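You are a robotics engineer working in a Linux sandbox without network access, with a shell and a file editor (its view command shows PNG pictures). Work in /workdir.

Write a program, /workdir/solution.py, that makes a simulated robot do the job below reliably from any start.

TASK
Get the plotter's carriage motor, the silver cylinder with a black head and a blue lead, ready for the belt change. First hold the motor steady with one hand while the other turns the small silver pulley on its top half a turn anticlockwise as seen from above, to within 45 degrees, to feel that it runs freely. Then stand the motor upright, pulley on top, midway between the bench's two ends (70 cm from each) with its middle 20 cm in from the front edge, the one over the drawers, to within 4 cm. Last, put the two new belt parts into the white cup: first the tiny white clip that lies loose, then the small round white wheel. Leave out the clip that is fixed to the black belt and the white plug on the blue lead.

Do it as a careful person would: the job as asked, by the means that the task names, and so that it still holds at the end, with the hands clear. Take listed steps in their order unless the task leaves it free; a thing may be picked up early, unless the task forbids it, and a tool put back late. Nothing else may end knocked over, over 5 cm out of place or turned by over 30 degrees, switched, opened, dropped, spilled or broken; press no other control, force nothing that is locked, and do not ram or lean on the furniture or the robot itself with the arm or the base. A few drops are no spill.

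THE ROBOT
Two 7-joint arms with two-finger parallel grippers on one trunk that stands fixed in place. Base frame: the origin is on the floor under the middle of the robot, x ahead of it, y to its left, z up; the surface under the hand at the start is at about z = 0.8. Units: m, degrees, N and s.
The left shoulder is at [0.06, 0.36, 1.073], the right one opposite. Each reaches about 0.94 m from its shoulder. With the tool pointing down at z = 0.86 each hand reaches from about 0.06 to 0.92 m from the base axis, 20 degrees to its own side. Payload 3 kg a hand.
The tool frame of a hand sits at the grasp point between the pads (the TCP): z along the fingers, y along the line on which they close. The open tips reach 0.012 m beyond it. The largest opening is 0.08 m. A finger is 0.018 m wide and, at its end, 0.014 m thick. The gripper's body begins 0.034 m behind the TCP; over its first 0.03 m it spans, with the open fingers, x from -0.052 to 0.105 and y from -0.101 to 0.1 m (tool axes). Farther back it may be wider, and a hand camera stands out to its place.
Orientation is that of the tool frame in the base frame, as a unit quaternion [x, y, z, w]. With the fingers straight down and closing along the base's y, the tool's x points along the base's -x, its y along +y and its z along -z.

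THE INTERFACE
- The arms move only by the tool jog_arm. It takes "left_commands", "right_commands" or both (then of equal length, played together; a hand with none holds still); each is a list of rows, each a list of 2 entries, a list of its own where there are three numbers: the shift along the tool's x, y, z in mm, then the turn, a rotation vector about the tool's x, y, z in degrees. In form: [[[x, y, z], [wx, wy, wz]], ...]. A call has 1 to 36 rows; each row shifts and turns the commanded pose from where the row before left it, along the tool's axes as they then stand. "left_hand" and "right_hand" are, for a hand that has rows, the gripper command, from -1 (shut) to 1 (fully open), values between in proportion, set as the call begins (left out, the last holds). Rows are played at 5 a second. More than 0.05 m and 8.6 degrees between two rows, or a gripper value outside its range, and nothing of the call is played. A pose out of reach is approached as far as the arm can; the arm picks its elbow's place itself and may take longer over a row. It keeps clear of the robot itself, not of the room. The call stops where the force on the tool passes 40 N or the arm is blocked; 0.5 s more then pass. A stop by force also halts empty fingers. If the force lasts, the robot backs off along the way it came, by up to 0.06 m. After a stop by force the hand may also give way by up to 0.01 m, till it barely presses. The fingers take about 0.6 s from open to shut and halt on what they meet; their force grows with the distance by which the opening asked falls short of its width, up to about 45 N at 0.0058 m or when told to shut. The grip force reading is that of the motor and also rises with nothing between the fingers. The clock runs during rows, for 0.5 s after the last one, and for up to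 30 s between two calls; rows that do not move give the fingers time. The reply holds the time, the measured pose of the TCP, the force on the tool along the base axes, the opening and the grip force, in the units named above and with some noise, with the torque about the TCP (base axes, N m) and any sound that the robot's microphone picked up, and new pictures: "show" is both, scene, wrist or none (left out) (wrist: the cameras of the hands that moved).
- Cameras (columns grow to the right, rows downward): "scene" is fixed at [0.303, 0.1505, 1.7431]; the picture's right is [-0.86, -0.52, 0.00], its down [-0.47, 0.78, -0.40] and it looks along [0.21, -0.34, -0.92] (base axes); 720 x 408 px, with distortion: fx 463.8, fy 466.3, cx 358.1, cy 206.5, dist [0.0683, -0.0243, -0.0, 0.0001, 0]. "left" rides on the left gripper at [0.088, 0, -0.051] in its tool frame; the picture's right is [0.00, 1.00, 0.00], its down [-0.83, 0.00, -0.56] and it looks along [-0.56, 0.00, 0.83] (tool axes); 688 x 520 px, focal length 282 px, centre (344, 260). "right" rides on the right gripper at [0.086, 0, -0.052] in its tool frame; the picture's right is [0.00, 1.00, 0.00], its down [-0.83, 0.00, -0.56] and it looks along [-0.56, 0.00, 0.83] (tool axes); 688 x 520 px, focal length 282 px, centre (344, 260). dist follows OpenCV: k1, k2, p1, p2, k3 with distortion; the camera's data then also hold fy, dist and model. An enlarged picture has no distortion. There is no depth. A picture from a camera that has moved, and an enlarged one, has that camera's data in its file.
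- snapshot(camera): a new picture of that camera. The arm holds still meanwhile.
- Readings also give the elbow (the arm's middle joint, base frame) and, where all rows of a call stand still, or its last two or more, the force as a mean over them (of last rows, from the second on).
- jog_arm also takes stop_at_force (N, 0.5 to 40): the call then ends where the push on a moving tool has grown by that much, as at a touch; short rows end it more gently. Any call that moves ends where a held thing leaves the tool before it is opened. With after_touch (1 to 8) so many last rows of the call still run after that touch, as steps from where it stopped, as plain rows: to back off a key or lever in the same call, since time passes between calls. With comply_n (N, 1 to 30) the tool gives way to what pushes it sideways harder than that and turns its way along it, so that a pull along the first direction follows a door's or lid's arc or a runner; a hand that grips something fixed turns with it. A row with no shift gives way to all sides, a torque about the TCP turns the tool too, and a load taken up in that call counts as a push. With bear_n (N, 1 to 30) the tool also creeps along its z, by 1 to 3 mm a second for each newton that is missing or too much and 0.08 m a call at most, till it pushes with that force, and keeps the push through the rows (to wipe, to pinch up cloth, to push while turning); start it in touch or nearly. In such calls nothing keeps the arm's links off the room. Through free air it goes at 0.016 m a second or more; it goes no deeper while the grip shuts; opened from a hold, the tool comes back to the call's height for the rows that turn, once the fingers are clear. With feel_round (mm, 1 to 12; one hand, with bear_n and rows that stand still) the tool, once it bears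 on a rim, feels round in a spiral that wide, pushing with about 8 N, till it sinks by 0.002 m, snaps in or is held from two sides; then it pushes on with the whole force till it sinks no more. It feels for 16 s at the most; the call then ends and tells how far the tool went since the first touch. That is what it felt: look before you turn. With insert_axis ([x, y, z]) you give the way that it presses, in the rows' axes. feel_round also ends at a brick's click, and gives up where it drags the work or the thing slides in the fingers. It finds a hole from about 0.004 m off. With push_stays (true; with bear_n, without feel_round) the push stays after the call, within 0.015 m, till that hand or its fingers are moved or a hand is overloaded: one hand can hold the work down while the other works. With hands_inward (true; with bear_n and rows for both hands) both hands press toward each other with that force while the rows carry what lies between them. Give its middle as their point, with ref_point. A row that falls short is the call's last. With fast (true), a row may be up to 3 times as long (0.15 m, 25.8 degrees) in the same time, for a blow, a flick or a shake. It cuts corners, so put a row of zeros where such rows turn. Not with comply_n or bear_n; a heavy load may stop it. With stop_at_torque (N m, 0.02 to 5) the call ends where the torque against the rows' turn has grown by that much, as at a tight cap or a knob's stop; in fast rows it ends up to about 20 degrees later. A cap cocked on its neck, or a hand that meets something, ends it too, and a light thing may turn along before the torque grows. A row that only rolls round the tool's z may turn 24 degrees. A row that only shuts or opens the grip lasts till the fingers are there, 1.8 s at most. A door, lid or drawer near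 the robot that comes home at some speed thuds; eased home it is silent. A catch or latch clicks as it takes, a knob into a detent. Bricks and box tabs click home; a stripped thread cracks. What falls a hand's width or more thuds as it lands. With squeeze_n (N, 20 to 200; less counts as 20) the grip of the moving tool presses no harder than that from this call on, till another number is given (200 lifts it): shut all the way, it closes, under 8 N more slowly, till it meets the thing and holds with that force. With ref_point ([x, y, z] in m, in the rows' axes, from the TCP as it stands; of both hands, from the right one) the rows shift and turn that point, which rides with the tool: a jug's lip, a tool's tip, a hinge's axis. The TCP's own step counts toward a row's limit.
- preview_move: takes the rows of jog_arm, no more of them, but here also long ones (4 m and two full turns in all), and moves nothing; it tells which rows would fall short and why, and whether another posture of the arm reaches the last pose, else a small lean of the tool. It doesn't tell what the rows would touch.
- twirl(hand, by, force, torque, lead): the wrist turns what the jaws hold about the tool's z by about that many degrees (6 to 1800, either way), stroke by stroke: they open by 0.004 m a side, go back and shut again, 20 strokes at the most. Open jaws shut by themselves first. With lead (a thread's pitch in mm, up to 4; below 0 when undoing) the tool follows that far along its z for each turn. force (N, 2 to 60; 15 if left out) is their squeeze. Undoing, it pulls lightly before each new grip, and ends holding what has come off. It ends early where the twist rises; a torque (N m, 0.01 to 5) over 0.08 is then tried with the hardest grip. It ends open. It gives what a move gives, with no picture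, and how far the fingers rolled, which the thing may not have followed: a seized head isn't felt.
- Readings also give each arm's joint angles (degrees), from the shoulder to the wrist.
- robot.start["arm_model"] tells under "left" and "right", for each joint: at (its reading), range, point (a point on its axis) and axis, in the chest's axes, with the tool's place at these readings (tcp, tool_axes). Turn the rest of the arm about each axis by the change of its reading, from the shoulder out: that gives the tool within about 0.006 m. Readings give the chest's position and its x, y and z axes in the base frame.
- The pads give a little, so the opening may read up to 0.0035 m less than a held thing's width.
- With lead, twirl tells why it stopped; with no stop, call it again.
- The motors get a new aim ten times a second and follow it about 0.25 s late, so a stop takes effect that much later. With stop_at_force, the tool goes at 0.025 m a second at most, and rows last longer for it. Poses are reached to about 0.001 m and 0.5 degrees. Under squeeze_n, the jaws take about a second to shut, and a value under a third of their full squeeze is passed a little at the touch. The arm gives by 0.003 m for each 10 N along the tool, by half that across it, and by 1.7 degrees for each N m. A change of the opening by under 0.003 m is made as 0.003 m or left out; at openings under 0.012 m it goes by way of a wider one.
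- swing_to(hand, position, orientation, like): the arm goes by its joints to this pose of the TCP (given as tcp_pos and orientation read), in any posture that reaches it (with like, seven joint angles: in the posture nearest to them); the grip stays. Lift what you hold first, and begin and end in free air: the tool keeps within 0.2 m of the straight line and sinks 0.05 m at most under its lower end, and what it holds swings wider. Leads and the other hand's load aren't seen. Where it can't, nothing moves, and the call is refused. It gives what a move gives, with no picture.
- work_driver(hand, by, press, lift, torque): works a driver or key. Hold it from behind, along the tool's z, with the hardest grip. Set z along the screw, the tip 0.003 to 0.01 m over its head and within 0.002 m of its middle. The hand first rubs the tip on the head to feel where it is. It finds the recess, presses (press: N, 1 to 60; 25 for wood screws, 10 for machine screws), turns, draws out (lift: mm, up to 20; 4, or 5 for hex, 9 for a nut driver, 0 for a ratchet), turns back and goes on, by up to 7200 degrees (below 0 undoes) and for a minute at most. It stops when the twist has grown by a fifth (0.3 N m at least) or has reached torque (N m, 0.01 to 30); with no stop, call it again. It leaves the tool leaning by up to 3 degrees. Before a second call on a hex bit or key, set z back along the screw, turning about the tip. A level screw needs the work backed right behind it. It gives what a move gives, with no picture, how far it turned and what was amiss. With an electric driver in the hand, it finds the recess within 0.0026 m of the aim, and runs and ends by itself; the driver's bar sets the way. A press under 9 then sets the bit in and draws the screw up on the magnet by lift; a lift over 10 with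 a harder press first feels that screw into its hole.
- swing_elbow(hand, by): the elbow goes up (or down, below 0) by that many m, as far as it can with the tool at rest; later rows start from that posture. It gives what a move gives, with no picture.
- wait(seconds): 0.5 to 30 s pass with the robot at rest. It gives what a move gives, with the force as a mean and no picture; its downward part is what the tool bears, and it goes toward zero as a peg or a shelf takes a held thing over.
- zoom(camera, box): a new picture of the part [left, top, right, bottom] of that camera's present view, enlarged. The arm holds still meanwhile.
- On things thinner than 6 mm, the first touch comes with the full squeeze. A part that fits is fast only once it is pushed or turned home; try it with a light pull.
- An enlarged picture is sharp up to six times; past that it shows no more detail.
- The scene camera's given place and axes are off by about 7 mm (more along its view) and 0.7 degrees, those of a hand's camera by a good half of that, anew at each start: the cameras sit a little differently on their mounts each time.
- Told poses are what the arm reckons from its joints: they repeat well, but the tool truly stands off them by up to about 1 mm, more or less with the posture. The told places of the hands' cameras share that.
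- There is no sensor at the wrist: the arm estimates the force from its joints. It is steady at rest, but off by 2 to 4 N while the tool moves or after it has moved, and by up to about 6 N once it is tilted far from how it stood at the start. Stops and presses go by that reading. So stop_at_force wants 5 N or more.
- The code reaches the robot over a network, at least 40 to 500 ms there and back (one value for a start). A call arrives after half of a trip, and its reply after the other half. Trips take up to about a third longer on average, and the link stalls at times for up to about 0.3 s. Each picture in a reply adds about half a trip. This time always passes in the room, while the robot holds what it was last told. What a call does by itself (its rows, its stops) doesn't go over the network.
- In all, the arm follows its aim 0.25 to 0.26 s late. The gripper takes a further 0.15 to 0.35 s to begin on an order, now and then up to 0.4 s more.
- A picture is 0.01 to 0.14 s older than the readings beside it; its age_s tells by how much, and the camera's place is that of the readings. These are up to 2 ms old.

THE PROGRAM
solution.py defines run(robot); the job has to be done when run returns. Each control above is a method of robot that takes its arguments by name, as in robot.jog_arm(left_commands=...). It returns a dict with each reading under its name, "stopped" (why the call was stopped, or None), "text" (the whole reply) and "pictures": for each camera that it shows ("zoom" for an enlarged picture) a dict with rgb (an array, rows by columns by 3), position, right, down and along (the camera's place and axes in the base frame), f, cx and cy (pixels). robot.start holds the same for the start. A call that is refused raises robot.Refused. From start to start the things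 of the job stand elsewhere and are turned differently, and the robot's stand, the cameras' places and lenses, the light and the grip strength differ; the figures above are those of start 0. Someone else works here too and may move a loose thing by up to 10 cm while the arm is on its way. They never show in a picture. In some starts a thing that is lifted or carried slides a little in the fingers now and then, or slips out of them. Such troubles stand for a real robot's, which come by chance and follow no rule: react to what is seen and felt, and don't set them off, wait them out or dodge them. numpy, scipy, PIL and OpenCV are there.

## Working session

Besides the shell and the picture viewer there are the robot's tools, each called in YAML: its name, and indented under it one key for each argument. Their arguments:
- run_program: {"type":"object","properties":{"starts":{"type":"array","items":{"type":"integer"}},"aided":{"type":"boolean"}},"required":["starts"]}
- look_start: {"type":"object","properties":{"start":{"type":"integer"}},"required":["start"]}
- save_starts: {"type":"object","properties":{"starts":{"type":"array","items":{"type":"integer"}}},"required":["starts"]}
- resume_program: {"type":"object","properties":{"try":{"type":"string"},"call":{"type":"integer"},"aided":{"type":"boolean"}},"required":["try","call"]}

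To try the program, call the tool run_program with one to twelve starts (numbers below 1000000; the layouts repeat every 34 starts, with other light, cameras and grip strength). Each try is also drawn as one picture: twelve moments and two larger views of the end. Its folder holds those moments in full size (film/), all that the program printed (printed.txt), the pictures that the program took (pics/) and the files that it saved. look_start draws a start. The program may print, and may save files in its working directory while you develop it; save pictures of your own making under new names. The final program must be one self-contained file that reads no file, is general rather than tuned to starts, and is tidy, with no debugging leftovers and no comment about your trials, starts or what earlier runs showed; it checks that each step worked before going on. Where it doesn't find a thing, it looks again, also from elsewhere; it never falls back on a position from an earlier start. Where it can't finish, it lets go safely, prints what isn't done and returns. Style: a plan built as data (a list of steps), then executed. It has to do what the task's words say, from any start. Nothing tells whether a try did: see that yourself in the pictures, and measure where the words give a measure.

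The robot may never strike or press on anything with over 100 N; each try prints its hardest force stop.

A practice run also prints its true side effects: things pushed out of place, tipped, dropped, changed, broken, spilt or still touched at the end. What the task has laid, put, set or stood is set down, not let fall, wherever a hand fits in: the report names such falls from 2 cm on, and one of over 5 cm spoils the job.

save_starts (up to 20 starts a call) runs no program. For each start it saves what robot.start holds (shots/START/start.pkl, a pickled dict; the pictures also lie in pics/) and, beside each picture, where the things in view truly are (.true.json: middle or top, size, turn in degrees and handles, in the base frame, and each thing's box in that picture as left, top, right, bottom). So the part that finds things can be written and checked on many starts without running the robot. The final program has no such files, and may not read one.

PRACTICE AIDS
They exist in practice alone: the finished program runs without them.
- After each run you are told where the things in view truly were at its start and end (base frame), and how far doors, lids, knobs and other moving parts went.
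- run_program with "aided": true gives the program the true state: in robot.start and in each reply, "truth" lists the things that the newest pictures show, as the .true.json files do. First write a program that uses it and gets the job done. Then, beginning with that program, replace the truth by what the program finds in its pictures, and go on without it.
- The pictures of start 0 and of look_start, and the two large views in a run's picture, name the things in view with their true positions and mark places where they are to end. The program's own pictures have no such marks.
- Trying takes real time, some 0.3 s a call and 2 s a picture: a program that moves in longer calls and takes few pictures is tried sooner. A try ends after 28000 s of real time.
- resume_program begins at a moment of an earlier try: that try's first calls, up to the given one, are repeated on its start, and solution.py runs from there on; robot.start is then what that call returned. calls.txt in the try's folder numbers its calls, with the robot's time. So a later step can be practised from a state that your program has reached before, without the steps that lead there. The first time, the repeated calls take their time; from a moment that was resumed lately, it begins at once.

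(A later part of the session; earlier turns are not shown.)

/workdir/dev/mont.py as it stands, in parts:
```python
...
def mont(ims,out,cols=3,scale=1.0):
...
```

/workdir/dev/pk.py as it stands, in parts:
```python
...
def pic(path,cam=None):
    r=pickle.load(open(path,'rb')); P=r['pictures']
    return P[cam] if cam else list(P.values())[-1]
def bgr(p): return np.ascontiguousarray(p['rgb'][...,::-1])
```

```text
left go [0.5434 0.019  0.9889] err [-1.4751 -0.3479 -1.5176] ang 0.22 None F [1.1, 2.2, 1.6] q [20.8, 36.6, 19.8, 78.0, -8.7, 101.7, 6.2] w 0.08 t 68.5
left go [0.6523 0.234  0.9889] err [0.0577 0.3074 0.5824] ang 0.31 None F [1.5, 0.8, -1.6] q [5.0, 38.8, 10.0, 72.3, -4.6, 103.5, 2.8] w 0.08 t 71.6
left go [0.6489 0.0329 0.8781] err [ 0.2585 -0.3183  0.3827] ang 0.26 None F [2.2, 1.1, -1.1] q [0.3, 35.3, 22.5, 114.8, 122.1, 45.0, 19.3] w 0.08 t 78.5
left go [ 0.6796 -0.0273  0.86  ] err [ 0.262  0.227 -0.6  ] ang 0.28 None F [2.2, 3.6, -0.9] q [6.4, 44.4, 22.6, 101.7, 124.1, 39.2, 19.3] w 0.08 t 82.3
left grip -1 0.0476 36.0 [2.2, 3.4, -0.5] None
MOVED tension spring [0.739, -0.036, 0.912] [0.739, -0.04, 0.912] -72.0 -75.0 85.0
right grip -0.2 0.032 0.0 [-0.8, -1.5, 0.4] None
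right go [ 0.6857 -0.0519  1.0043] err [-1.1834  0.9897 -1.0795] ang 0.10 None F [-0.8, -3.3, -2.5] q [4.5, 28.9, 16.4, 94.8, 38.6, 57.4, 77.1] w 0.032 t 91.8
right go [ 0.6823 -0.0329  0.9313] err [-0.1349 -0.6009  0.5019] ang 0.25 None F [-0.3, -3.3, -2.4] q [6.2, 35.2, 17.0, 95.7, 40.1, 50.2, 73.1] w 0.032 t 96.5
real 199.16054129600525

start 24: the program ran to its end; ended at 76 s after 41 calls; force stops 0; side effects: motor is still touched; picture: runs/006_start24/film.png
truly, at the start (base frame, m): carriage motor middle [0.647, -0.066, 0.859], turned -90.0 degrees; motor pulley middle [0.633, -0.056, 0.92], turned to -0.0 degrees (shut 0.0, open 360.0); service bench top [0.67, -0.03, 0.8], turned -90.0 degrees; spare belt clip middle [0.548, -0.111, 0.81], turned -136.0 degrees; rinsing cup middle [0.729, -0.213, 0.828], turned 92.0 degrees; spare idler pulley middle [0.556, 0.065, 0.807], turned -65.0 degrees; star screwdriver middle [0.484, -0.45, 0.813], turned -90.0 degrees; right mount screw middle [0.64, -0.074, 0.908], turned -90.0 degrees; tension spring middle [0.686, -0.08, 0.912], turned -90.0 degrees; felt oiler middle [0.628, -0.505, 0.807], turned -87.0 degrees; sponge middle [0.685, 0.25, 0.816]; left mount screw middle [0.627, -0.034, 0.908], turned -90.0 degrees; rear mount screw middle [0.664, -0.042, 0.908], turned -90.0 degrees; motor lead plug middle [0.492, 0.069, 0.806], turned 90.0 degrees; foam swab middle [0.547, -0.533, 0.806], turned -90.0 degrees; motor lead middle [0.612, 0.054, 0.803]
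truly, at the end (base frame, m): carriage motor middle [0.647, -0.066, 0.859], turned -90.0 degrees; motor pulley middle [0.633, -0.056, 0.92], turned to 0.0 degrees (shut 0.0, open 360.0); spare belt clip middle [0.548, -0.111, 0.81], turned -136.0 degrees; rinsing cup middle [0.729, -0.213, 0.828], turned 92.0 degrees; right mount screw middle [0.64, -0.074, 0.908], turned -90.0 degrees; left mount screw middle [0.627, -0.034, 0.908], turned -90.0 degrees; rear mount screw middle [0.664, -0.042, 0.908], turned -90.0 degrees; tension spring middle [0.686, -0.08, 0.912], turned -90.0 degrees; motor lead middle [0.612, 0.054, 0.803]; motor lead plug middle [0.492, 0.069, 0.806], turned 90.0 degrees; middle bench drawer middle [0.51, -0.03, 0.691], slid to 0.0 (shut 0.0, open 0.33); dusting brush middle [0.845, -0.222, 0.804], turned -82.0 degrees; sponge middle [0.685, 0.25, 0.816]; new black ink cartridge middle [0.95, -0.169, 0.836], turned 0.0 degrees; new cyan ink cartridge middle [0.95, -0.2, 0.836], turned 0.0 degrees; cartridge tray middle [0.95, -0.215, 0.815], turned -90.0 degrees
truly, parts that move: motor pulley turns from 0 (shut) to 360 (open) degrees: -0 at the start, -0 to -0 on the way, 0 at the end; middle bench drawer slides from 0 (shut) to 330 (open) mm: 0 at the start, 0 to 0 on the way, 0 at the end; volts dial turns from 0 (shut) to 240 (open) degrees: 0 at the start, 0 to 0 on the way, 0 at the end; tester power switch turns from -12 (shut) to 12 (open) degrees: -12 at the start, -12 to -12 on the way, -12 at the end
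191 -0.3     1.0915] ang 0.24 None F [0.8, 0.3, 0.4] q [-0.9, 24.8, 5.4, 79.0, -0.6, 98.5, 4.3] w 0.08 t 29.1
right go [ 0.6613 -0.03    1.0899] err [ 1.8191 -0.4    -1.2085] ang 0.39 None F [0.4, -0.6, 0.3] q [20.3, 48.5, 11.9, 41.2, 2.0, 110.1, 30.5] w 0.08 t 31.3
right go [ 0.6651 -0.085   1.0389] err [-0.4441  0.6958 -0.5176] ang 0.36 None F [2.4, -1.2, 2.0] q [8.8, 34.8, 10.0, 74.9, 23.4, 89.4, 56.0] w 0.08 t 33.2
right go [ 0.7522 -0.2496  1.0089] err [ 0.2088  0.1537 -0.3176] ang 0.35 None F [1.7, -0.7, -0.6] q [-2.0, 44.7, 4.6, 62.2, 25.9, 92.0, 55.7] w 0.08 t 35.2
right go [ 0.5866 -0.0913  0.9889] err [ 0.6398 -0.7752 -0.5176] ang 0.40 None F [1.9, -0.8, 1.4] q [16.0, 36.0, 15.2, 77.9, -7.1, 101.5, 4.8] w 0.08 t 38.5
right go [ 0.729 -0.213  1.   ] err [-0.4  0.5  0.2] ang 0.16 None F [-0.8, -1.3, -0.1] q [6.0, 27.7, 7.8, 90.6, -4.0, 62.0, 14.9] w 0.08 t 40.5
right grip -0.6 0.016 0.1 [-0.9, -0.9, -1.1] None
right go [ 0.729 -0.213  0.92 ] err [0.1 0.5 0.3] ang 0.11 None F [-0.9, -1.0, 1.3] q [6.4, 33.2, 7.1, 94.1, -4.9, 53.0, 15.3] w 0.016 t 43.6
right go [ 0.729 -0.213  1.05 ] err [ 0.1 -0.5 -0.1] ang 0.11 None F [0.4, 0.1, -0.3] q [6.2, 25.5, 7.6, 86.6, -3.5, 68.1, 14.5] w 0.016 t 45.0
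right go [ 0.35 -0.55  1.15] err [-0.2 -0.3 -1.9] ang 0.26 None F [1.2, 0.1, 0.1] q [-16.4, -40.1, -13.5, 143.1, -8.7, 76.3, -24.7] w 0.016 t 48.3
left go [0.5279 0.0448 0.9889] err [ 0.7962 -0.4148  2.9824] ang 0.27 None F [-1.9, 1.4, 0.8] q [17.7, 30.9, 20.6, 86.6, -8.0, 98.4, 6.0] w 0.08 t 51.7
MOVED cover screw [0.539, -0.628, 0.807] [0.52, -0.653, 0.807] -130.0 -135.0 51.7
left go [0.5932 0.0429 0.9889] err [-0.8064  0.4288 -0.6176] ang 0.59 None F [-1.6, 1.5, 1.5] q [19.0, 43.3, 18.1, 66.3, -9.1, 106.2, 5.6] w 0.08 t 53.0
left go [0.6009 0.0069 0.8781] err [-0.9415 -0.3183  0.6827] ang 0.24 None F [-0.1, 2.5, 0.0] q [-0.8, 32.4, 27.5, 121.3, 129.4, 44.4, 12.6] w 0.08 t 58.5
left go [ 0.6316 -0.0533  0.86  ] err [ 0.062  0.027 -0.6  ] ang 0.25 None F [-0.7, 2.5, -1.0] q [5.8, 42.0, 26.9, 107.7, 131.8, 38.6, 11.5] w 0.08 t 62.0
left grip -1 0.0472 39.8 [-1.3, 2.4, -1.0] None
right grip -0.2 0.032 0.1 [-0.7, -1.5, -1.6] None
right go [ 0.6367 -0.0769  1.0043] err [-1.2834  1.2897  1.3205] ang 0.41 None F [0.0, -2.1, 1.4] q [3.7, 19.5, 15.5, 107.8, 42.9, 55.9, 72.0] w 0.032 t 70.6
right go [ 0.6333 -0.0579  0.9313] err [-0.3349 -0.4009 -0.1981] ang 0.40 None F [1.1, -1.5, 3.4] q [5.2, 26.6, 16.6, 109.0, 46.0, 47.7, 67.0] w 0.032 t 75.2
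real 156.84651446342468
```

```bash
cd /workdir/runs; ls; grep -H "MOVED\|real\|stopped" 0*/printed.txt | cut -c1-250
```

```text
003_start0
004_start0
005_start0
006_start1
006_start12
006_start16
006_start2
006_start20
006_start24
006_start5
006_start6
006_start8
006_start9
005_start0/printed.txt:dict_keys(['stopped', 'text', 'every row is in reach', 'truth', 'pictures'])
005_start0/printed.txt:left go [ 0.4857 -0.0223  0.856 ] err [ 0.2679 -0.4189  4.1   ] ang 0.07 stopped in row 5 (left hand): the force on the tool changed by as much as was asked; the commanded pose now lies on the row's line, as far along as the to
006_start1/printed.txt:real 145.06991410255432
006_start12/printed.txt:MOVED cover screw [0.539, -0.578, 0.807] [0.52, -0.603, 0.807] -130.0 -135.0 2.2
006_start12/printed.txt:MOVED cover screw [0.52, -0.603, 0.807] [0.539, -0.578, 0.807] -135.0 -130.0 4.2
006_start12/printed.txt:MOVED cover screw [0.539, -0.578, 0.807] [0.52, -0.603, 0.807] -130.0 -135.0 35.3
006_start12/printed.txt:MOVED cover screw [0.52, -0.603, 0.807] [0.54, -0.619, 0.807] -135.0 100.0 35.3
006_start12/printed.txt:MOVED cover screw [0.54, -0.619, 0.807] [0.539, -0.578, 0.807] 100.0 -130.0 None
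006_start12/printed.txt:MOVED cover screw [0.539, -0.578, 0.807] [0.52, -0.603, 0.807] -130.0 -135.0 None
006_start12/printed.txt:MOVED cover screw [0.52, -0.603, 0.807] [0.54, -0.619, 0.807] -135.0 100.0 None
006_start12/printed.txt:real 155.39609456062317
006_start16/printed.txt:MOVED cover screw [0.489, -0.578, 0.807] [0.47, -0.603, 0.807] -130.0 -135.0 4.5
006_start16/printed.txt:MOVED cover screw [0.47, -0.603, 0.807] [0.49, -0.619, 0.807] -135.0 100.0 4.5
006_start16/printed.txt:MOVED cover screw [0.49, -0.619, 0.807] [0.489, -0.578, 0.807] 100.0 -130.0 42.9
006_start16/printed.txt:MOVED rinsing cup [0.418, -0.208, 0.828] [0.447, -0.201, 0.828] -148.0 -149.0 46.9
006_start16/printed.txt:MOVED rinsing cup [0.447, -0.201, 0.828] [0.474, -0.194, 0.828] -149.0 -150.0 53.1
006_start16/printed.txt:real 185.73667168617249
006_start2/printed.txt:MOVED cover screw [0.589, -0.628, 0.807] [0.57, -0.653, 0.807] -130.0 -135.0 53.9
006_start2/printed.txt:real 157.87079167366028
006_start20/printed.txt:MOVED cover screw [0.589, -0.628, 0.807] [0.57, -0.653, 0.807] -130.0 -135.0 2.8
006_start20/printed.txt:MOVED cover screw [0.57, -0.653, 0.807] [0.59, -0.669, 0.807] -135.0 100.0 2.8
006_start20/printed.txt:MOVED cover screw [0.59, -0.669, 0.807] [0.589, -0.628, 0.807] 100.0 -130.0 33.8
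006_start20/printed.txt:MOVED cover screw [0.589, -0.628, 0.807] [0.59, -0.669, 0.807] -130.0 100.0 45.8
006_start20/printed.txt:MOVED cover screw [0.59, -0.669, 0.807] [0.589, -0.628, 0.807] 100.0 -130.0 None
006_start20/printed.txt:MOVED cover screw [0.589, -0.628, 0.807] [0.59, -0.669, 0.807] -130.0 100.0 None
006_start20/printed.txt:MOVED tension spring [0.739, -0.036, 0.912] [0.739, -0.04, 0.912] -72.0 -75.0 85.0
006_start20/printed.txt:real 199.16054129600525
006_start24/printed.txt:MOVED cover screw [0.539, -0.628, 0.807] [0.52, -0.653, 0.807] -130.0 -135.0 4.3
006_start24/printed.txt:MOVED cover screw [0.52, -0.653, 0.807] [0.539, -0.628, 0.807] -135.0 -130.0 7.6
006_start24/printed.txt:MOVED cover screw [0.539, -0.628, 0.807] [0.52, -0.653, 0.807] -130.0 -135.0 51.7
006_start24/printed.txt:real 156.84651446342468
006_start5/printed.txt:MOVED cover screw [0.539, -0.628, 0.807] [0.52, -0.653, 0.807] -130.0 -135.0 5.1
006_start5/printed.txt:real 173.2304651737213
006_start6/printed.txt:MOVED cover screw [0.539, -0.628, 0.807] [0.52, -0.653, 0.807] -130.0 -135.0 4.8
006_start6/printed.txt:MOVED cover screw [0.52, -0.653, 0.807] [0.539, -0.628, 0.807] -135.0 -130.0 36.0
006_start6/printed.txt:MOVED cover screw [0.539, -0.628, 0.807] [0.52, -0.653, 0.807] -130.0 -135.0 37.5
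006_start6/printed.txt:MOVED cover screw [0.52, -0.653, 0.807] [0.54, -0.669, 0.807] -135.0 100.0 37.5
006_start6/printed.txt:MOVED cover screw [0.54, -0.669, 0.807] [0.539, -0.628, 0.807] 100.0 -130.0 None
006_start6/printed.txt:MOVED cover screw [0.539, -0.628, 0.807] [0.52, -0.653, 0.807] -130.0 -135.0 None
006_start6/printed.txt:MOVED cover screw [0.52, -0.653, 0.807] [0.54, -0.669, 0.807] -135.0 100.0 None
006_start6/printed.txt:MOVED cover screw [0.54, -0.669, 0.807] [0.539, -0.628, 0.807] 100.0 -130.0 40.5
006_start6/printed.txt:MOVED cover screw [0.539, -0.628, 0.807] [0.54, -0.669, 0.807] -130.0 100.0 40.5
006_start6/printed.txt:MOVED cover screw [0.54, -0.669, 0.807] [0.539, -0.628, 0.807] 100.0 -130.0 46.0
006_start6/printed.txt:real 165.8574676513672
006_start8/printed.txt:MOVED cover screw [0.539, -0.628, 0.807] [0.52, -0.653, 0.807] -130.0 -135.0 4.2
006_start8/printed.txt:MOVED cover screw [0.52, -0.653, 0.807] [0.539, -0.628, 0.807] -135.0 -130.0 33.7
006_start8/printed.txt:MOVED cover screw [0.539, -0.628, 0.807] [0.52, -0.653, 0.807] -130.0 -135.0 56.1
006_start8/printed.txt:real 164.22252869606018
006_start9/printed.txt:MOVED cover screw [0.489, -0.628, 0.807] [0.47, -0.653, 0.807] -130.0 -135.0 4.3
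006_start9/printed.txt:MOVED cover screw [0.47, -0.653, 0.807] [0.49, -0.669, 0.807] -135.0 100.0 4.3
006_start9/printed.txt:MOVED cover screw [0.49, -0.669, 0.807] [0.489, -0.628, 0.807] 100.0 -130.0 37.8
006_start9/printed.txt:MOVED cover screw [0.489, -0.628, 0.807] [0.47, -0.653, 0.807] -130.0 -135.0 37.8
006_start9/printed.txt:MOVED cover screw [0.47, -0.653, 0.807] [0.489, -0.628, 0.807] -135.0 -130.0 None
006_start9/printed.txt:MOVED cover screw [0.489, -0.628, 0.807] [0.47, -0.653, 0.807] -130.0 -135.0 None
006_start9/printed.txt:real 160.06346559524536
```

```bash
cd /workdir; ls; ls dev runs; cat dev/base.py; cat dev/kin.py; cat dev/ex4.py
```

```text
dev
pics
runs
shots
solution.py
start0
dev:
base.py
ex1.py
ex2.py
ex3.py
ex4.py
kin.py
m.png
m0.png
m1.png
m2.png
mont.py
pk.py
tab.py
tab2.py

runs:
003_start0
004_start0
005_start0
006_start1
006_start12
006_start16
006_start2
006_start20
006_start24
006_start5
006_start6
006_start8
006_start9
import numpy as np, cv2, pickle, time
from scipy.spatial.transform import Rotation as Rot
np.set_printoptions(precision=4, suppress=True, linewidth=160)
def unit(v):
    v=np.asarray(v,float); return v/np.linalg.norm(v)
def rz(a): return Rot.from_euler('z',a,degrees=True).as_matrix()
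def ry(a): return Rot.from_euler('y',a,degrees=True).as_matrix()
def rx(a): return Rot.from_euler('x',a,degrees=True).as_matrix()
DOWN=np.diag([-1.,1.,-1.])
class H:
    def __init__(s,robot):
        s.r=robot; s.last=robot.start; s.n=0
    def pose(s,h):
        return np.array(s.last[h+'_tcp_pos']), Rot.from_quat(s.last[h+'_orientation']).as_matrix()
    def rows(s,p0,R0,p1,R1,step=0.04,turn=7.5):
        w=Rot.from_matrix(R0.T@R1).as_rotvec(degrees=True)
        n=max(1,int(np.ceil(max(np.linalg.norm(p1-p0)/step,np.linalg.norm(w)/turn))))
        out=[];R=R0;d=(p1-p0)/n
        for i in range(n):
            out.append([(R.T@d*1000).tolist(),(w/n).tolist()]); R=R@Rot.from_rotvec(w/n,degrees=True).as_matrix()
        return out
    def go(s,h,p,R=None,step=0.04,turn=7.5,**kw):
        p0,R0=s.pose(h)
        if R is None: R=R0
        rows=s.rows(p0,R0,np.array(p,float),R,step,turn)
        for i in range(0,len(rows),36):
            s.last=s.r.jog_arm(**{h+'_commands':rows[i:i+36]},**kw)
            if s.last['stopped']: break
        p2,R2=s.pose(h)
        print(h,'go',np.array(p),'err',(p2-p)*1000,'ang %.2f'%np.degrees(Rot.from_matrix(R2.T@R).magnitude()),s.last['stopped'],'F',s.last[h+'_ft_force'],'q',s.last[h+'_joint angles'],'w',s.last[h+'_width'],'t',s.last['clock'])
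        return s.last
    def grip(s,h,v,n=3,**kw):
        s.last=s.r.jog_arm(**{h+'_commands':[[[0,0,0],[0,0,0]]]*n,h+'_hand':v},**kw)
        print(h,'grip',v,s.last[h+'_width'],s.last[h+'_gripper_force'],s.last[h+'_ft_force'],s.last['stopped'])
        return s.last
    def save(s,name,obj):
        pickle.dump(obj,open(name+'.pkl','wb'))
    def snap(s,c,name):
        r=s.r.snapshot(camera=c); s.save(name,r); return r
    def zoom(s,c,box,name):
        r=s.r.zoom(camera=c,box=[int(b) for b in box]); s.save(name,r); return r
def proj(pic,P):
    d=np.asarray(P,float)-pic['position']
    z=d@pic['along']
    return np.stack([pic['cx']+pic['f']*(d@pic['right'])/z,pic['cy']+pic['f']*(d@pic['down'])/z],-1)
def things(rep):
    t=rep['truth']
    return t
from base import *
class Chain:
    def __init__(s,start,side):
        m=start['arm_model'][side]
        C=np.array(start['chest axes']).T; o=np.array(start['chest position'])
        s.at=np.array(m['at']); s.range=np.array(m['range'])
        s.pt=np.array(m['point'])@C.T+o; s.ax=np.array(m['axis'])@C.T
        s.ax/=np.linalg.norm(s.ax,axis=1)[:,None]
        s.tcp=C@np.array(m['tcp'])+o; s.R=Rot.from_matrix(C@np.array(m['tool_axes']).T).as_matrix()
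    def fk(s,q):
        R=np.eye(3); t=np.zeros(3); P=[];A=[]
        rots=Rot.from_rotvec(s.ax*np.radians(q-s.at)[:,None]).as_matrix()
        for i in range(7):
            P.append(R@s.pt[i]+t); A.append(R@s.ax[i])
            t=t+R@(s.pt[i]-rots[i]@s.pt[i]); R=R@rots[i]
        return R@s.tcp+t,R@s.R,np.array(P),np.array(A)
    def ik(s,p,R,q,n=80,centre=0.0):
        q=np.array(q,float); mid=s.range.mean(1); half=(s.range[:,1]-s.range[:,0])/2
        for k in range(n):
            t,Rt,P,A=s.fk(q)
            e=np.r_[p-t,0.3*Rot.from_matrix(R@Rt.T).as_rotvec()]
            J=np.vstack([np.cross(A,t-P).T,0.3*A.T])
            Ji=J.T@np.linalg.inv(J@J.T+1e-4*np.eye(6))
            dq=Ji@e
            if centre and k<n-10:
                u=(q-mid)/half
                dq+=(np.eye(7)-np.linalg.pinv(J)@J)@(-centre*u**5)
            elif np.linalg.norm(e)<1e-4: break
            dq*=min(1,0.3/np.abs(dq).max())
            q=np.clip(q+np.degrees(dq),s.range[:,0],s.range[:,1])
        return q,np.linalg.norm(e)
def holder(axis,az,th,h,e=0.003):
    R=rz(az+180)@DOWN@ry(-(90-th))@rz(180)
    return np.array([axis[0],axis[1],h])+rz(az)@[e,0,0],R
def turner(axis,az,tau,z):
    R=rz(az+180)@DOWN@ry(-tau)@rz(180)
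    return np.array([axis[0],axis[1],z])-R@[0,0,0.003],R
CAM=np.array([0.087,0,-0.051])
ALL={}
def note(rep):
    for t in rep.get('truth',[]):
        o=ALL.get(t['name'])
        if o and 'centre' in t and np.linalg.norm(np.array(o['centre'])-t['centre'])>0.003: print('MOVED',t['name'],o['centre'],t['centre'],o.get('yaw'),t.get('yaw'),rep.get('clock'))
        ALL[t['name']]=t
def run(robot):
    t0=time.time()
    h=H(robot); note(robot.start)
    def keep(name,r):
        note(r); d=dict(r); d['all']=dict(ALL); d['state']={k:v for k,v in h.last.items() if k not in('pictures','text')}; h.save(name,d)
    def view(hand,c,fwd,name,yaw=0):
        R=rz(yaw)@DOWN@ry(34.2-fwd)
        r=h.go(hand,np.array(c)-R@CAM,R,show='wrist'); keep(name,r); return r
    def zo(c,P,half,name,r):
        u=proj(r['pictures'][c],P)
        b=[max(0,u[0]-half*1.323),max(0,u[1]-half),min(688,u[0]+half*1.323),min(520,u[1]+half)]
        keep(name,robot.zoom(camera=c,box=[int(x) for x in b]))
    def cal(hand):
        keep(f'cal_{hand}_open',robot.zoom(camera=hand,box=[144,250,544,520]))
        h.grip(hand,-1,6)
        keep(f'cal_{hand}_shut',robot.zoom(camera=hand,box=[224,290,464,470]))
        h.grip(hand,1,4)
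    view('left',[0.30,0.45,1.25],20,'sv0')
    view('right',[0.30,-0.45,1.25],20,'sv1')
    view('left',[0.33,0.12,1.15],12,'sv2'); cal('left')
    view('left',[0.60,0.25,1.17],12,'sv3')
    h.go('left',[0.35,0.55,1.15],DOWN)
    view('right',[0.33,-0.18,1.15],12,'sv4'); cal('right')
    view('right',[0.60,-0.32,1.17],12,'sv5')
    view('right',[0.60,-0.03,1.17],12,'sv6')
    P=lambda n:np.array(ALL[n]['centre'])
    def top(hand,n,z,half,name):
        p=P(n); yaw=np.degrees(np.arctan2(p[1]-(0.36 if hand=='left' else -0.36),p[0]-0.06))
        yaw+= (70 if hand=='left' else -70) if np.hypot(p[0]-0.06,p[1]-(0.36 if hand=='left' else -0.36))>0.6 else 0
        r=view(hand,[p[0],p[1],z],0,name,yaw); zo(hand,p,half,'z'+name,r)
    top('right','motor pulley',1.13,100,'motor')
    top('right','rinsing cup',1.10,90,'cup')
    top('right','spare belt clip',1.08,50,'clip')
    p=P('spare belt clip')
    if np.linalg.norm((p-P('carriage motor'))[:2])>0.17:
        h.go('right',[p[0],p[1],1.0],DOWN)
        r=h.go('right',[p[0],p[1],0.88],DOWN,show='wrist'); keep('clip_pre',r)
        h.go('right',[p[0],p[1],1.0],DOWN)
    p=P('rinsing cup')
    h.go('right',[p[0],p[1],1.0],DOWN)
    h.grip('right',-0.6)
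    r=h.go('right',[p[0],p[1],0.92],DOWN,show='wrist'); keep('cup_pre',r)
    h.go('right',[p[0],p[1],1.05],DOWN)
    h.go('right',[0.35,-0.55,1.15],DOWN)
    top('left','motor lead plug',1.08,50,'plug')
    top('left','spare idler pulley',1.08,50,'wheel')
    ax=P('motor pulley')[:2]
    p,R=holder(ax,117,15,0.860)
    pre=p-R[:,2]*0.07+[0,0,0.12]
    r=robot.swing_to(hand='left',position=pre.tolist(),orientation=Rot.from_matrix(R).as_quat().tolist(),like=[5,20,30,125,130,42,20]); h.last=r
    keep('hold0',robot.snapshot(camera='left'))
    keep('hold1',h.go('left',p-R[:,2]*0.07,R,show='wrist'))
    if np.linalg.norm(ax-P('motor pulley')[:2])<0.003:
        h.go('left',p,R,step=0.01,stop_at_force=8)
        keep('hold2',h.grip('left',-1,6,squeeze_n=40,show='wrist'))
        p2,R2=turner(P('motor pulley')[:2],-80,40,0.929)
        h.grip('right',-0.2)
        r=h.go('right',p2-R2[:,2]*0.03+[0,0,0.05],R2,show='wrist'); keep('turn0',r); zo('right',P('motor pulley'),110,'zturn0',r)
        keep('turn1',h.go('right',p2,R2,step=0.01,stop_at_force=8,show='wrist'))
        keep('hold3',robot.snapshot(camera='left'))
    print('real',time.time()-t0)
```

```bash
cd /workdir; cat dev/tab.py dev/tab2.py dev/mont.py dev/pk.py; ls runs/006_start1 runs/006_start1/*/ | head -100
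```

```text
import pickle, json, glob, sys
import numpy as np
def truth(s):
    d={}
    for c in ('scene','left','right'):
        for t in json.load(open(f'/workdir/shots/{s}/pics/000_{c}.true.json'))['things']:
            e=d.setdefault(t['name'],dict(t)); 
            e.setdefault('seen',[])
            if 'box' in t: e['seen'].append(c[0])
    return d
if __name__=='__main__':
  for s in sorted(int(p.split('/')[-1]) for p in glob.glob('/workdir/shots/*')):
    d=truth(s); st=pickle.load(open(f'/workdir/shots/{s}/start.pkl','rb'))
    g=lambda n:d.get(n,{})
    print(s,'bench',g('service bench').get('top'),g('service bench').get('size'),g('service bench').get('yaw'),'L',st['left_tcp_pos'],'R',st['right_tcp_pos'], 'chest', st['chest position'])
    for n in ('carriage motor','motor pulley','spare belt clip','spare idler pulley','rinsing cup','motor lead plug'):
        t=g(n); print('    ',n,t.get('centre'),t.get('size'),t.get('yaw'),t.get('tilt'),t.get('seen'))
from tab import *
for s in range(40):
    d=truth(s); b=np.array(d['service bench']['top'][:2])
    def f(n):
        t=d.get(n)
        if not t: return '      none       '
        c=np.array(t['centre'][:2])-b
        return f"({c[0]:+.3f},{c[1]:+.3f},{t.get('yaw',0):+4.0f})"
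    print(f"{s:2d}",b,'M',f('carriage motor'),'clip',f('spare belt clip'),'whl',f('spare idler pulley'),'cup',f('rinsing cup'),'plug',f('motor lead plug'))
names=set()
for s in range(40): names|=set(truth(s))
print(names)
import cv2, numpy as np, sys
def mont(ims,out,cols=3,scale=1.0):
    ims=[cv2.imread(i) if isinstance(i,str) else i for i in ims]
    ims=[cv2.cvtColor(i,cv2.COLOR_GRAY2BGR) if i.ndim==2 else i for i in ims]
    h=max(i.shape[0] for i in ims); w=max(i.shape[1] for i in ims)
    rows=(len(ims)+cols-1)//cols
    M=np.zeros((rows*h,cols*w,3),np.uint8)
    for k,i in enumerate(ims):
        M[k//cols*h:k//cols*h+i.shape[0],k%cols*w:k%cols*w+i.shape[1]]=i
    if scale!=1: M=cv2.resize(M,None,fx=scale,fy=scale,interpolation=cv2.INTER_AREA)
    cv2.imwrite(out,M)
if __name__=='__main__':
    mont(sys.argv[3:],'/workdir/dev/m.png',int(sys.argv[1]),float(sys.argv[2]))
import pickle, numpy as np, cv2
from mont import mont
def pic(path,cam=None):
    r=pickle.load(open(path,'rb')); P=r['pictures']
    return P[cam] if cam else list(P.values())[-1]
def bgr(p): return np.ascontiguousarray(p['rgb'][...,::-1])
runs/006_start1:
cal_left_open.pkl
cal_left_shut.pkl
cal_right_open.pkl
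cal_right_shut.pkl
calls.txt
clip.pkl
cup.pkl
cup_pre.pkl
film
film.png
hold0.pkl
hold1.pkl
hold2.pkl
hold3.pkl
motor.pkl
pics
plug.pkl
printed.txt
solution.py
sv0.pkl
sv1.pkl
sv2.pkl
sv3.pkl
sv4.pkl
sv5.pkl
sv6.pkl
turn0.pkl
turn1.pkl
wheel.pkl
zclip.pkl
zcup.pkl
zmotor.pkl
zplug.pkl
zturn0.pkl
zwheel.pkl

runs/006_start1/film/:
00_0s.png
01_7s.png
02_14s.png
03_20s.png
04_25s.png
05_32s.png
06_47s.png
07_52s.png
08_57s.png
09_62s.png
10_67s.png
11_71s.png

runs/006_start1/pics/:
000_left.json
000_left.png
000_right.json
000_right.png
000_scene.json
000_scene.png
001_left.json
001_left.png
002_right.json
002_right.png
003_left.json
003_left.png
005_zoom.json
005_zoom.png
007_zoom.json
007_zoom.png
009_left.json
009_left.png
012_right.json
012_right.png
014_zoom.json
014_zoom.png
016_zoom.json
016_zoom.png
019_right.json
019_right.png
020_right.json
020_right.png
021_right.json
021_right.png
023_zoom.json
023_zoom.png
024_right.json
024_right.png
025_zoom.json
025_zoom.png
026_right.json
026_right.png
027_zoom.json
027_zoom.png
031_right.json
031_right.png
035_left.json
035_left.png
036_zoom.json
036_zoom.png
037_left.json
037_left.png
```

```bash
cd /workdir/dev; cat > sh.py <<'E'
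import sys
from pk import *
# usage: sh.py cols scale starts names
cols=int(sys.argv[1]); sc=float(sys.argv[2])
ims=[]
for s in sys.argv[3].split(','):
    for n in sys.argv[4].split(','):
        try:
            im=bgr(pic(f'/workdir/runs/006_start{s}/{n}.pkl')).copy()
        except FileNotFoundError:
            im=np.zeros((520,688,3),np.uint8)
        cv2.putText(im,f'{s} {n}',(5,25),0,0.9,(0,0,255),2); ims.append(im)
mont(ims,'/workdir/dev/m.png',cols,sc)
E
python3 sh.py 3 0.8 1 sv0,sv1,sv2,sv3,sv4,sv5,sv6,motor,zmotor
```

```text
(no output)
```

View /workdir/dev/m.png

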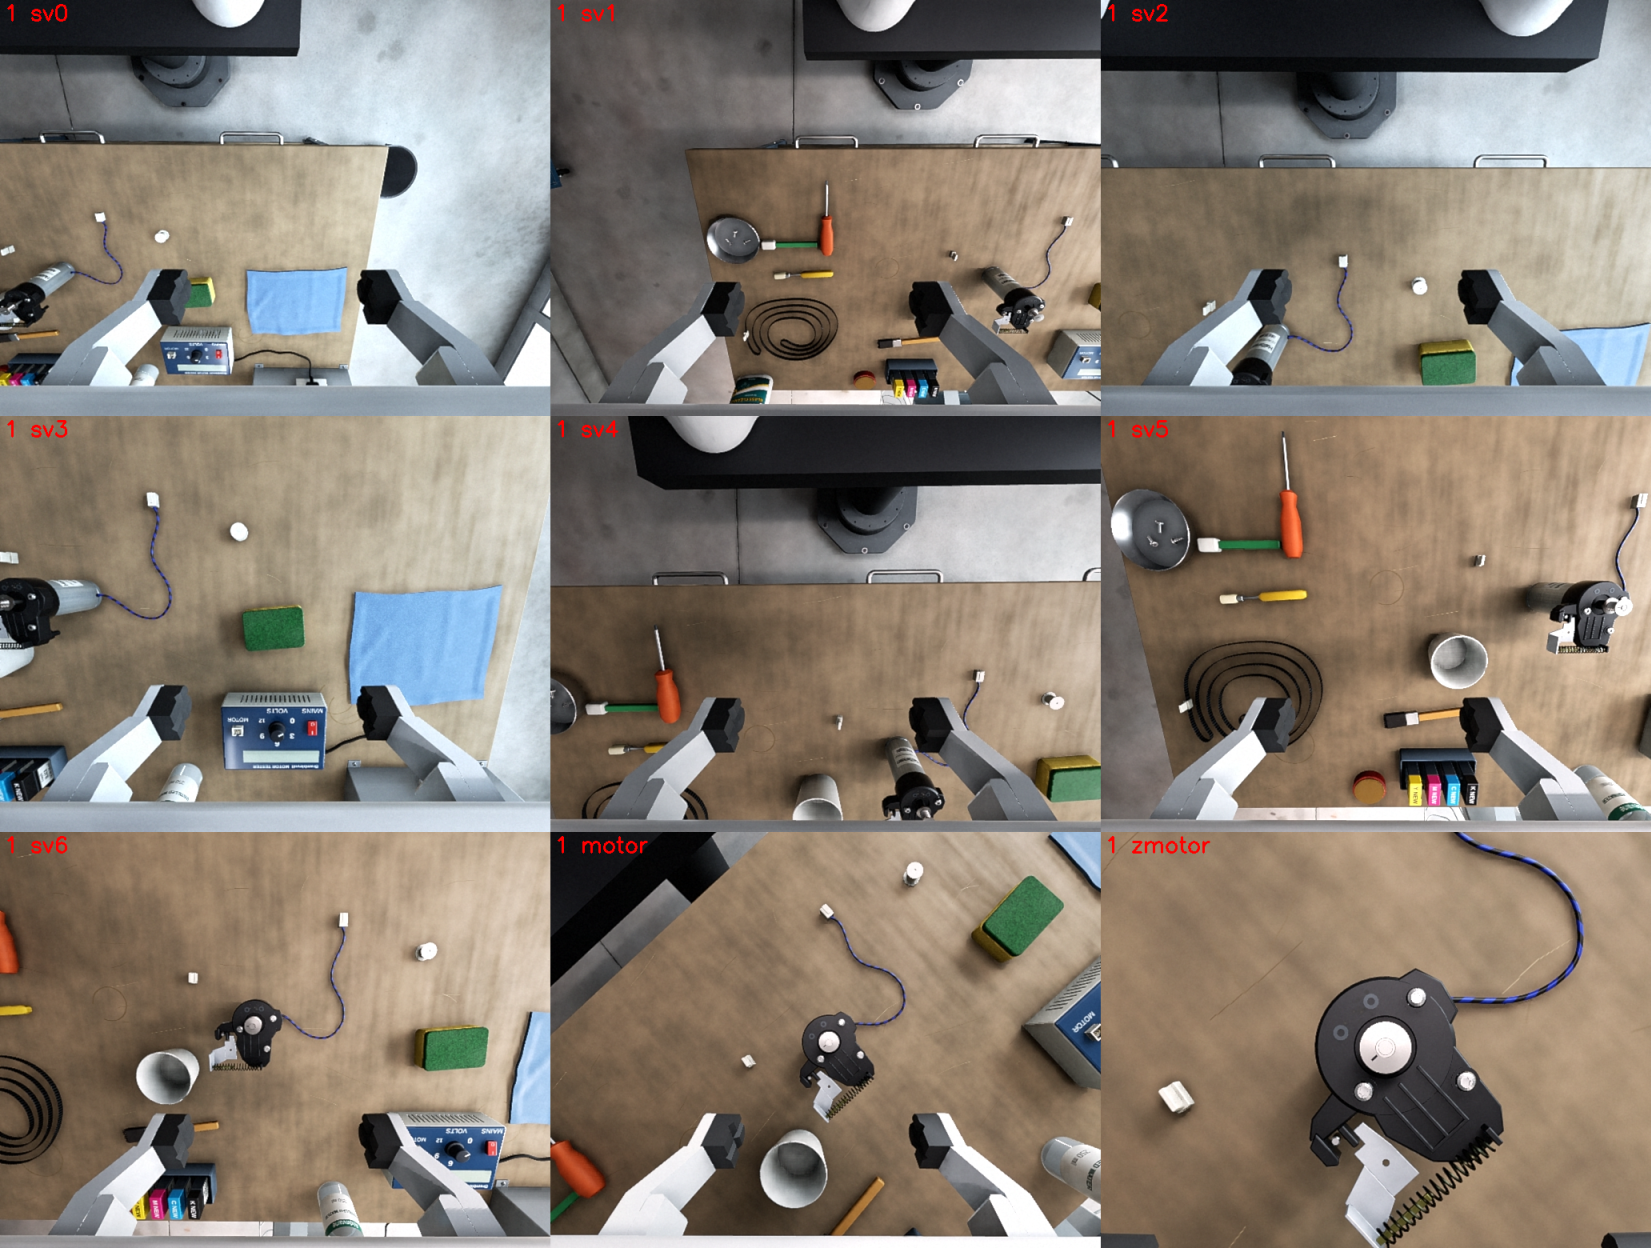

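```bash
cd /workdir/dev; python3 sh.py 5 0.55 1,2,5,6,8,9,12,16,20,24 sv6,zmotor; cp m.png m0.png; python3 sh.py 6 0.45 1,2,5,6,8,9,12,16,20,24 zclip,zwheel,zplug; cp m.png m1.png
```

```text
(no output)
```

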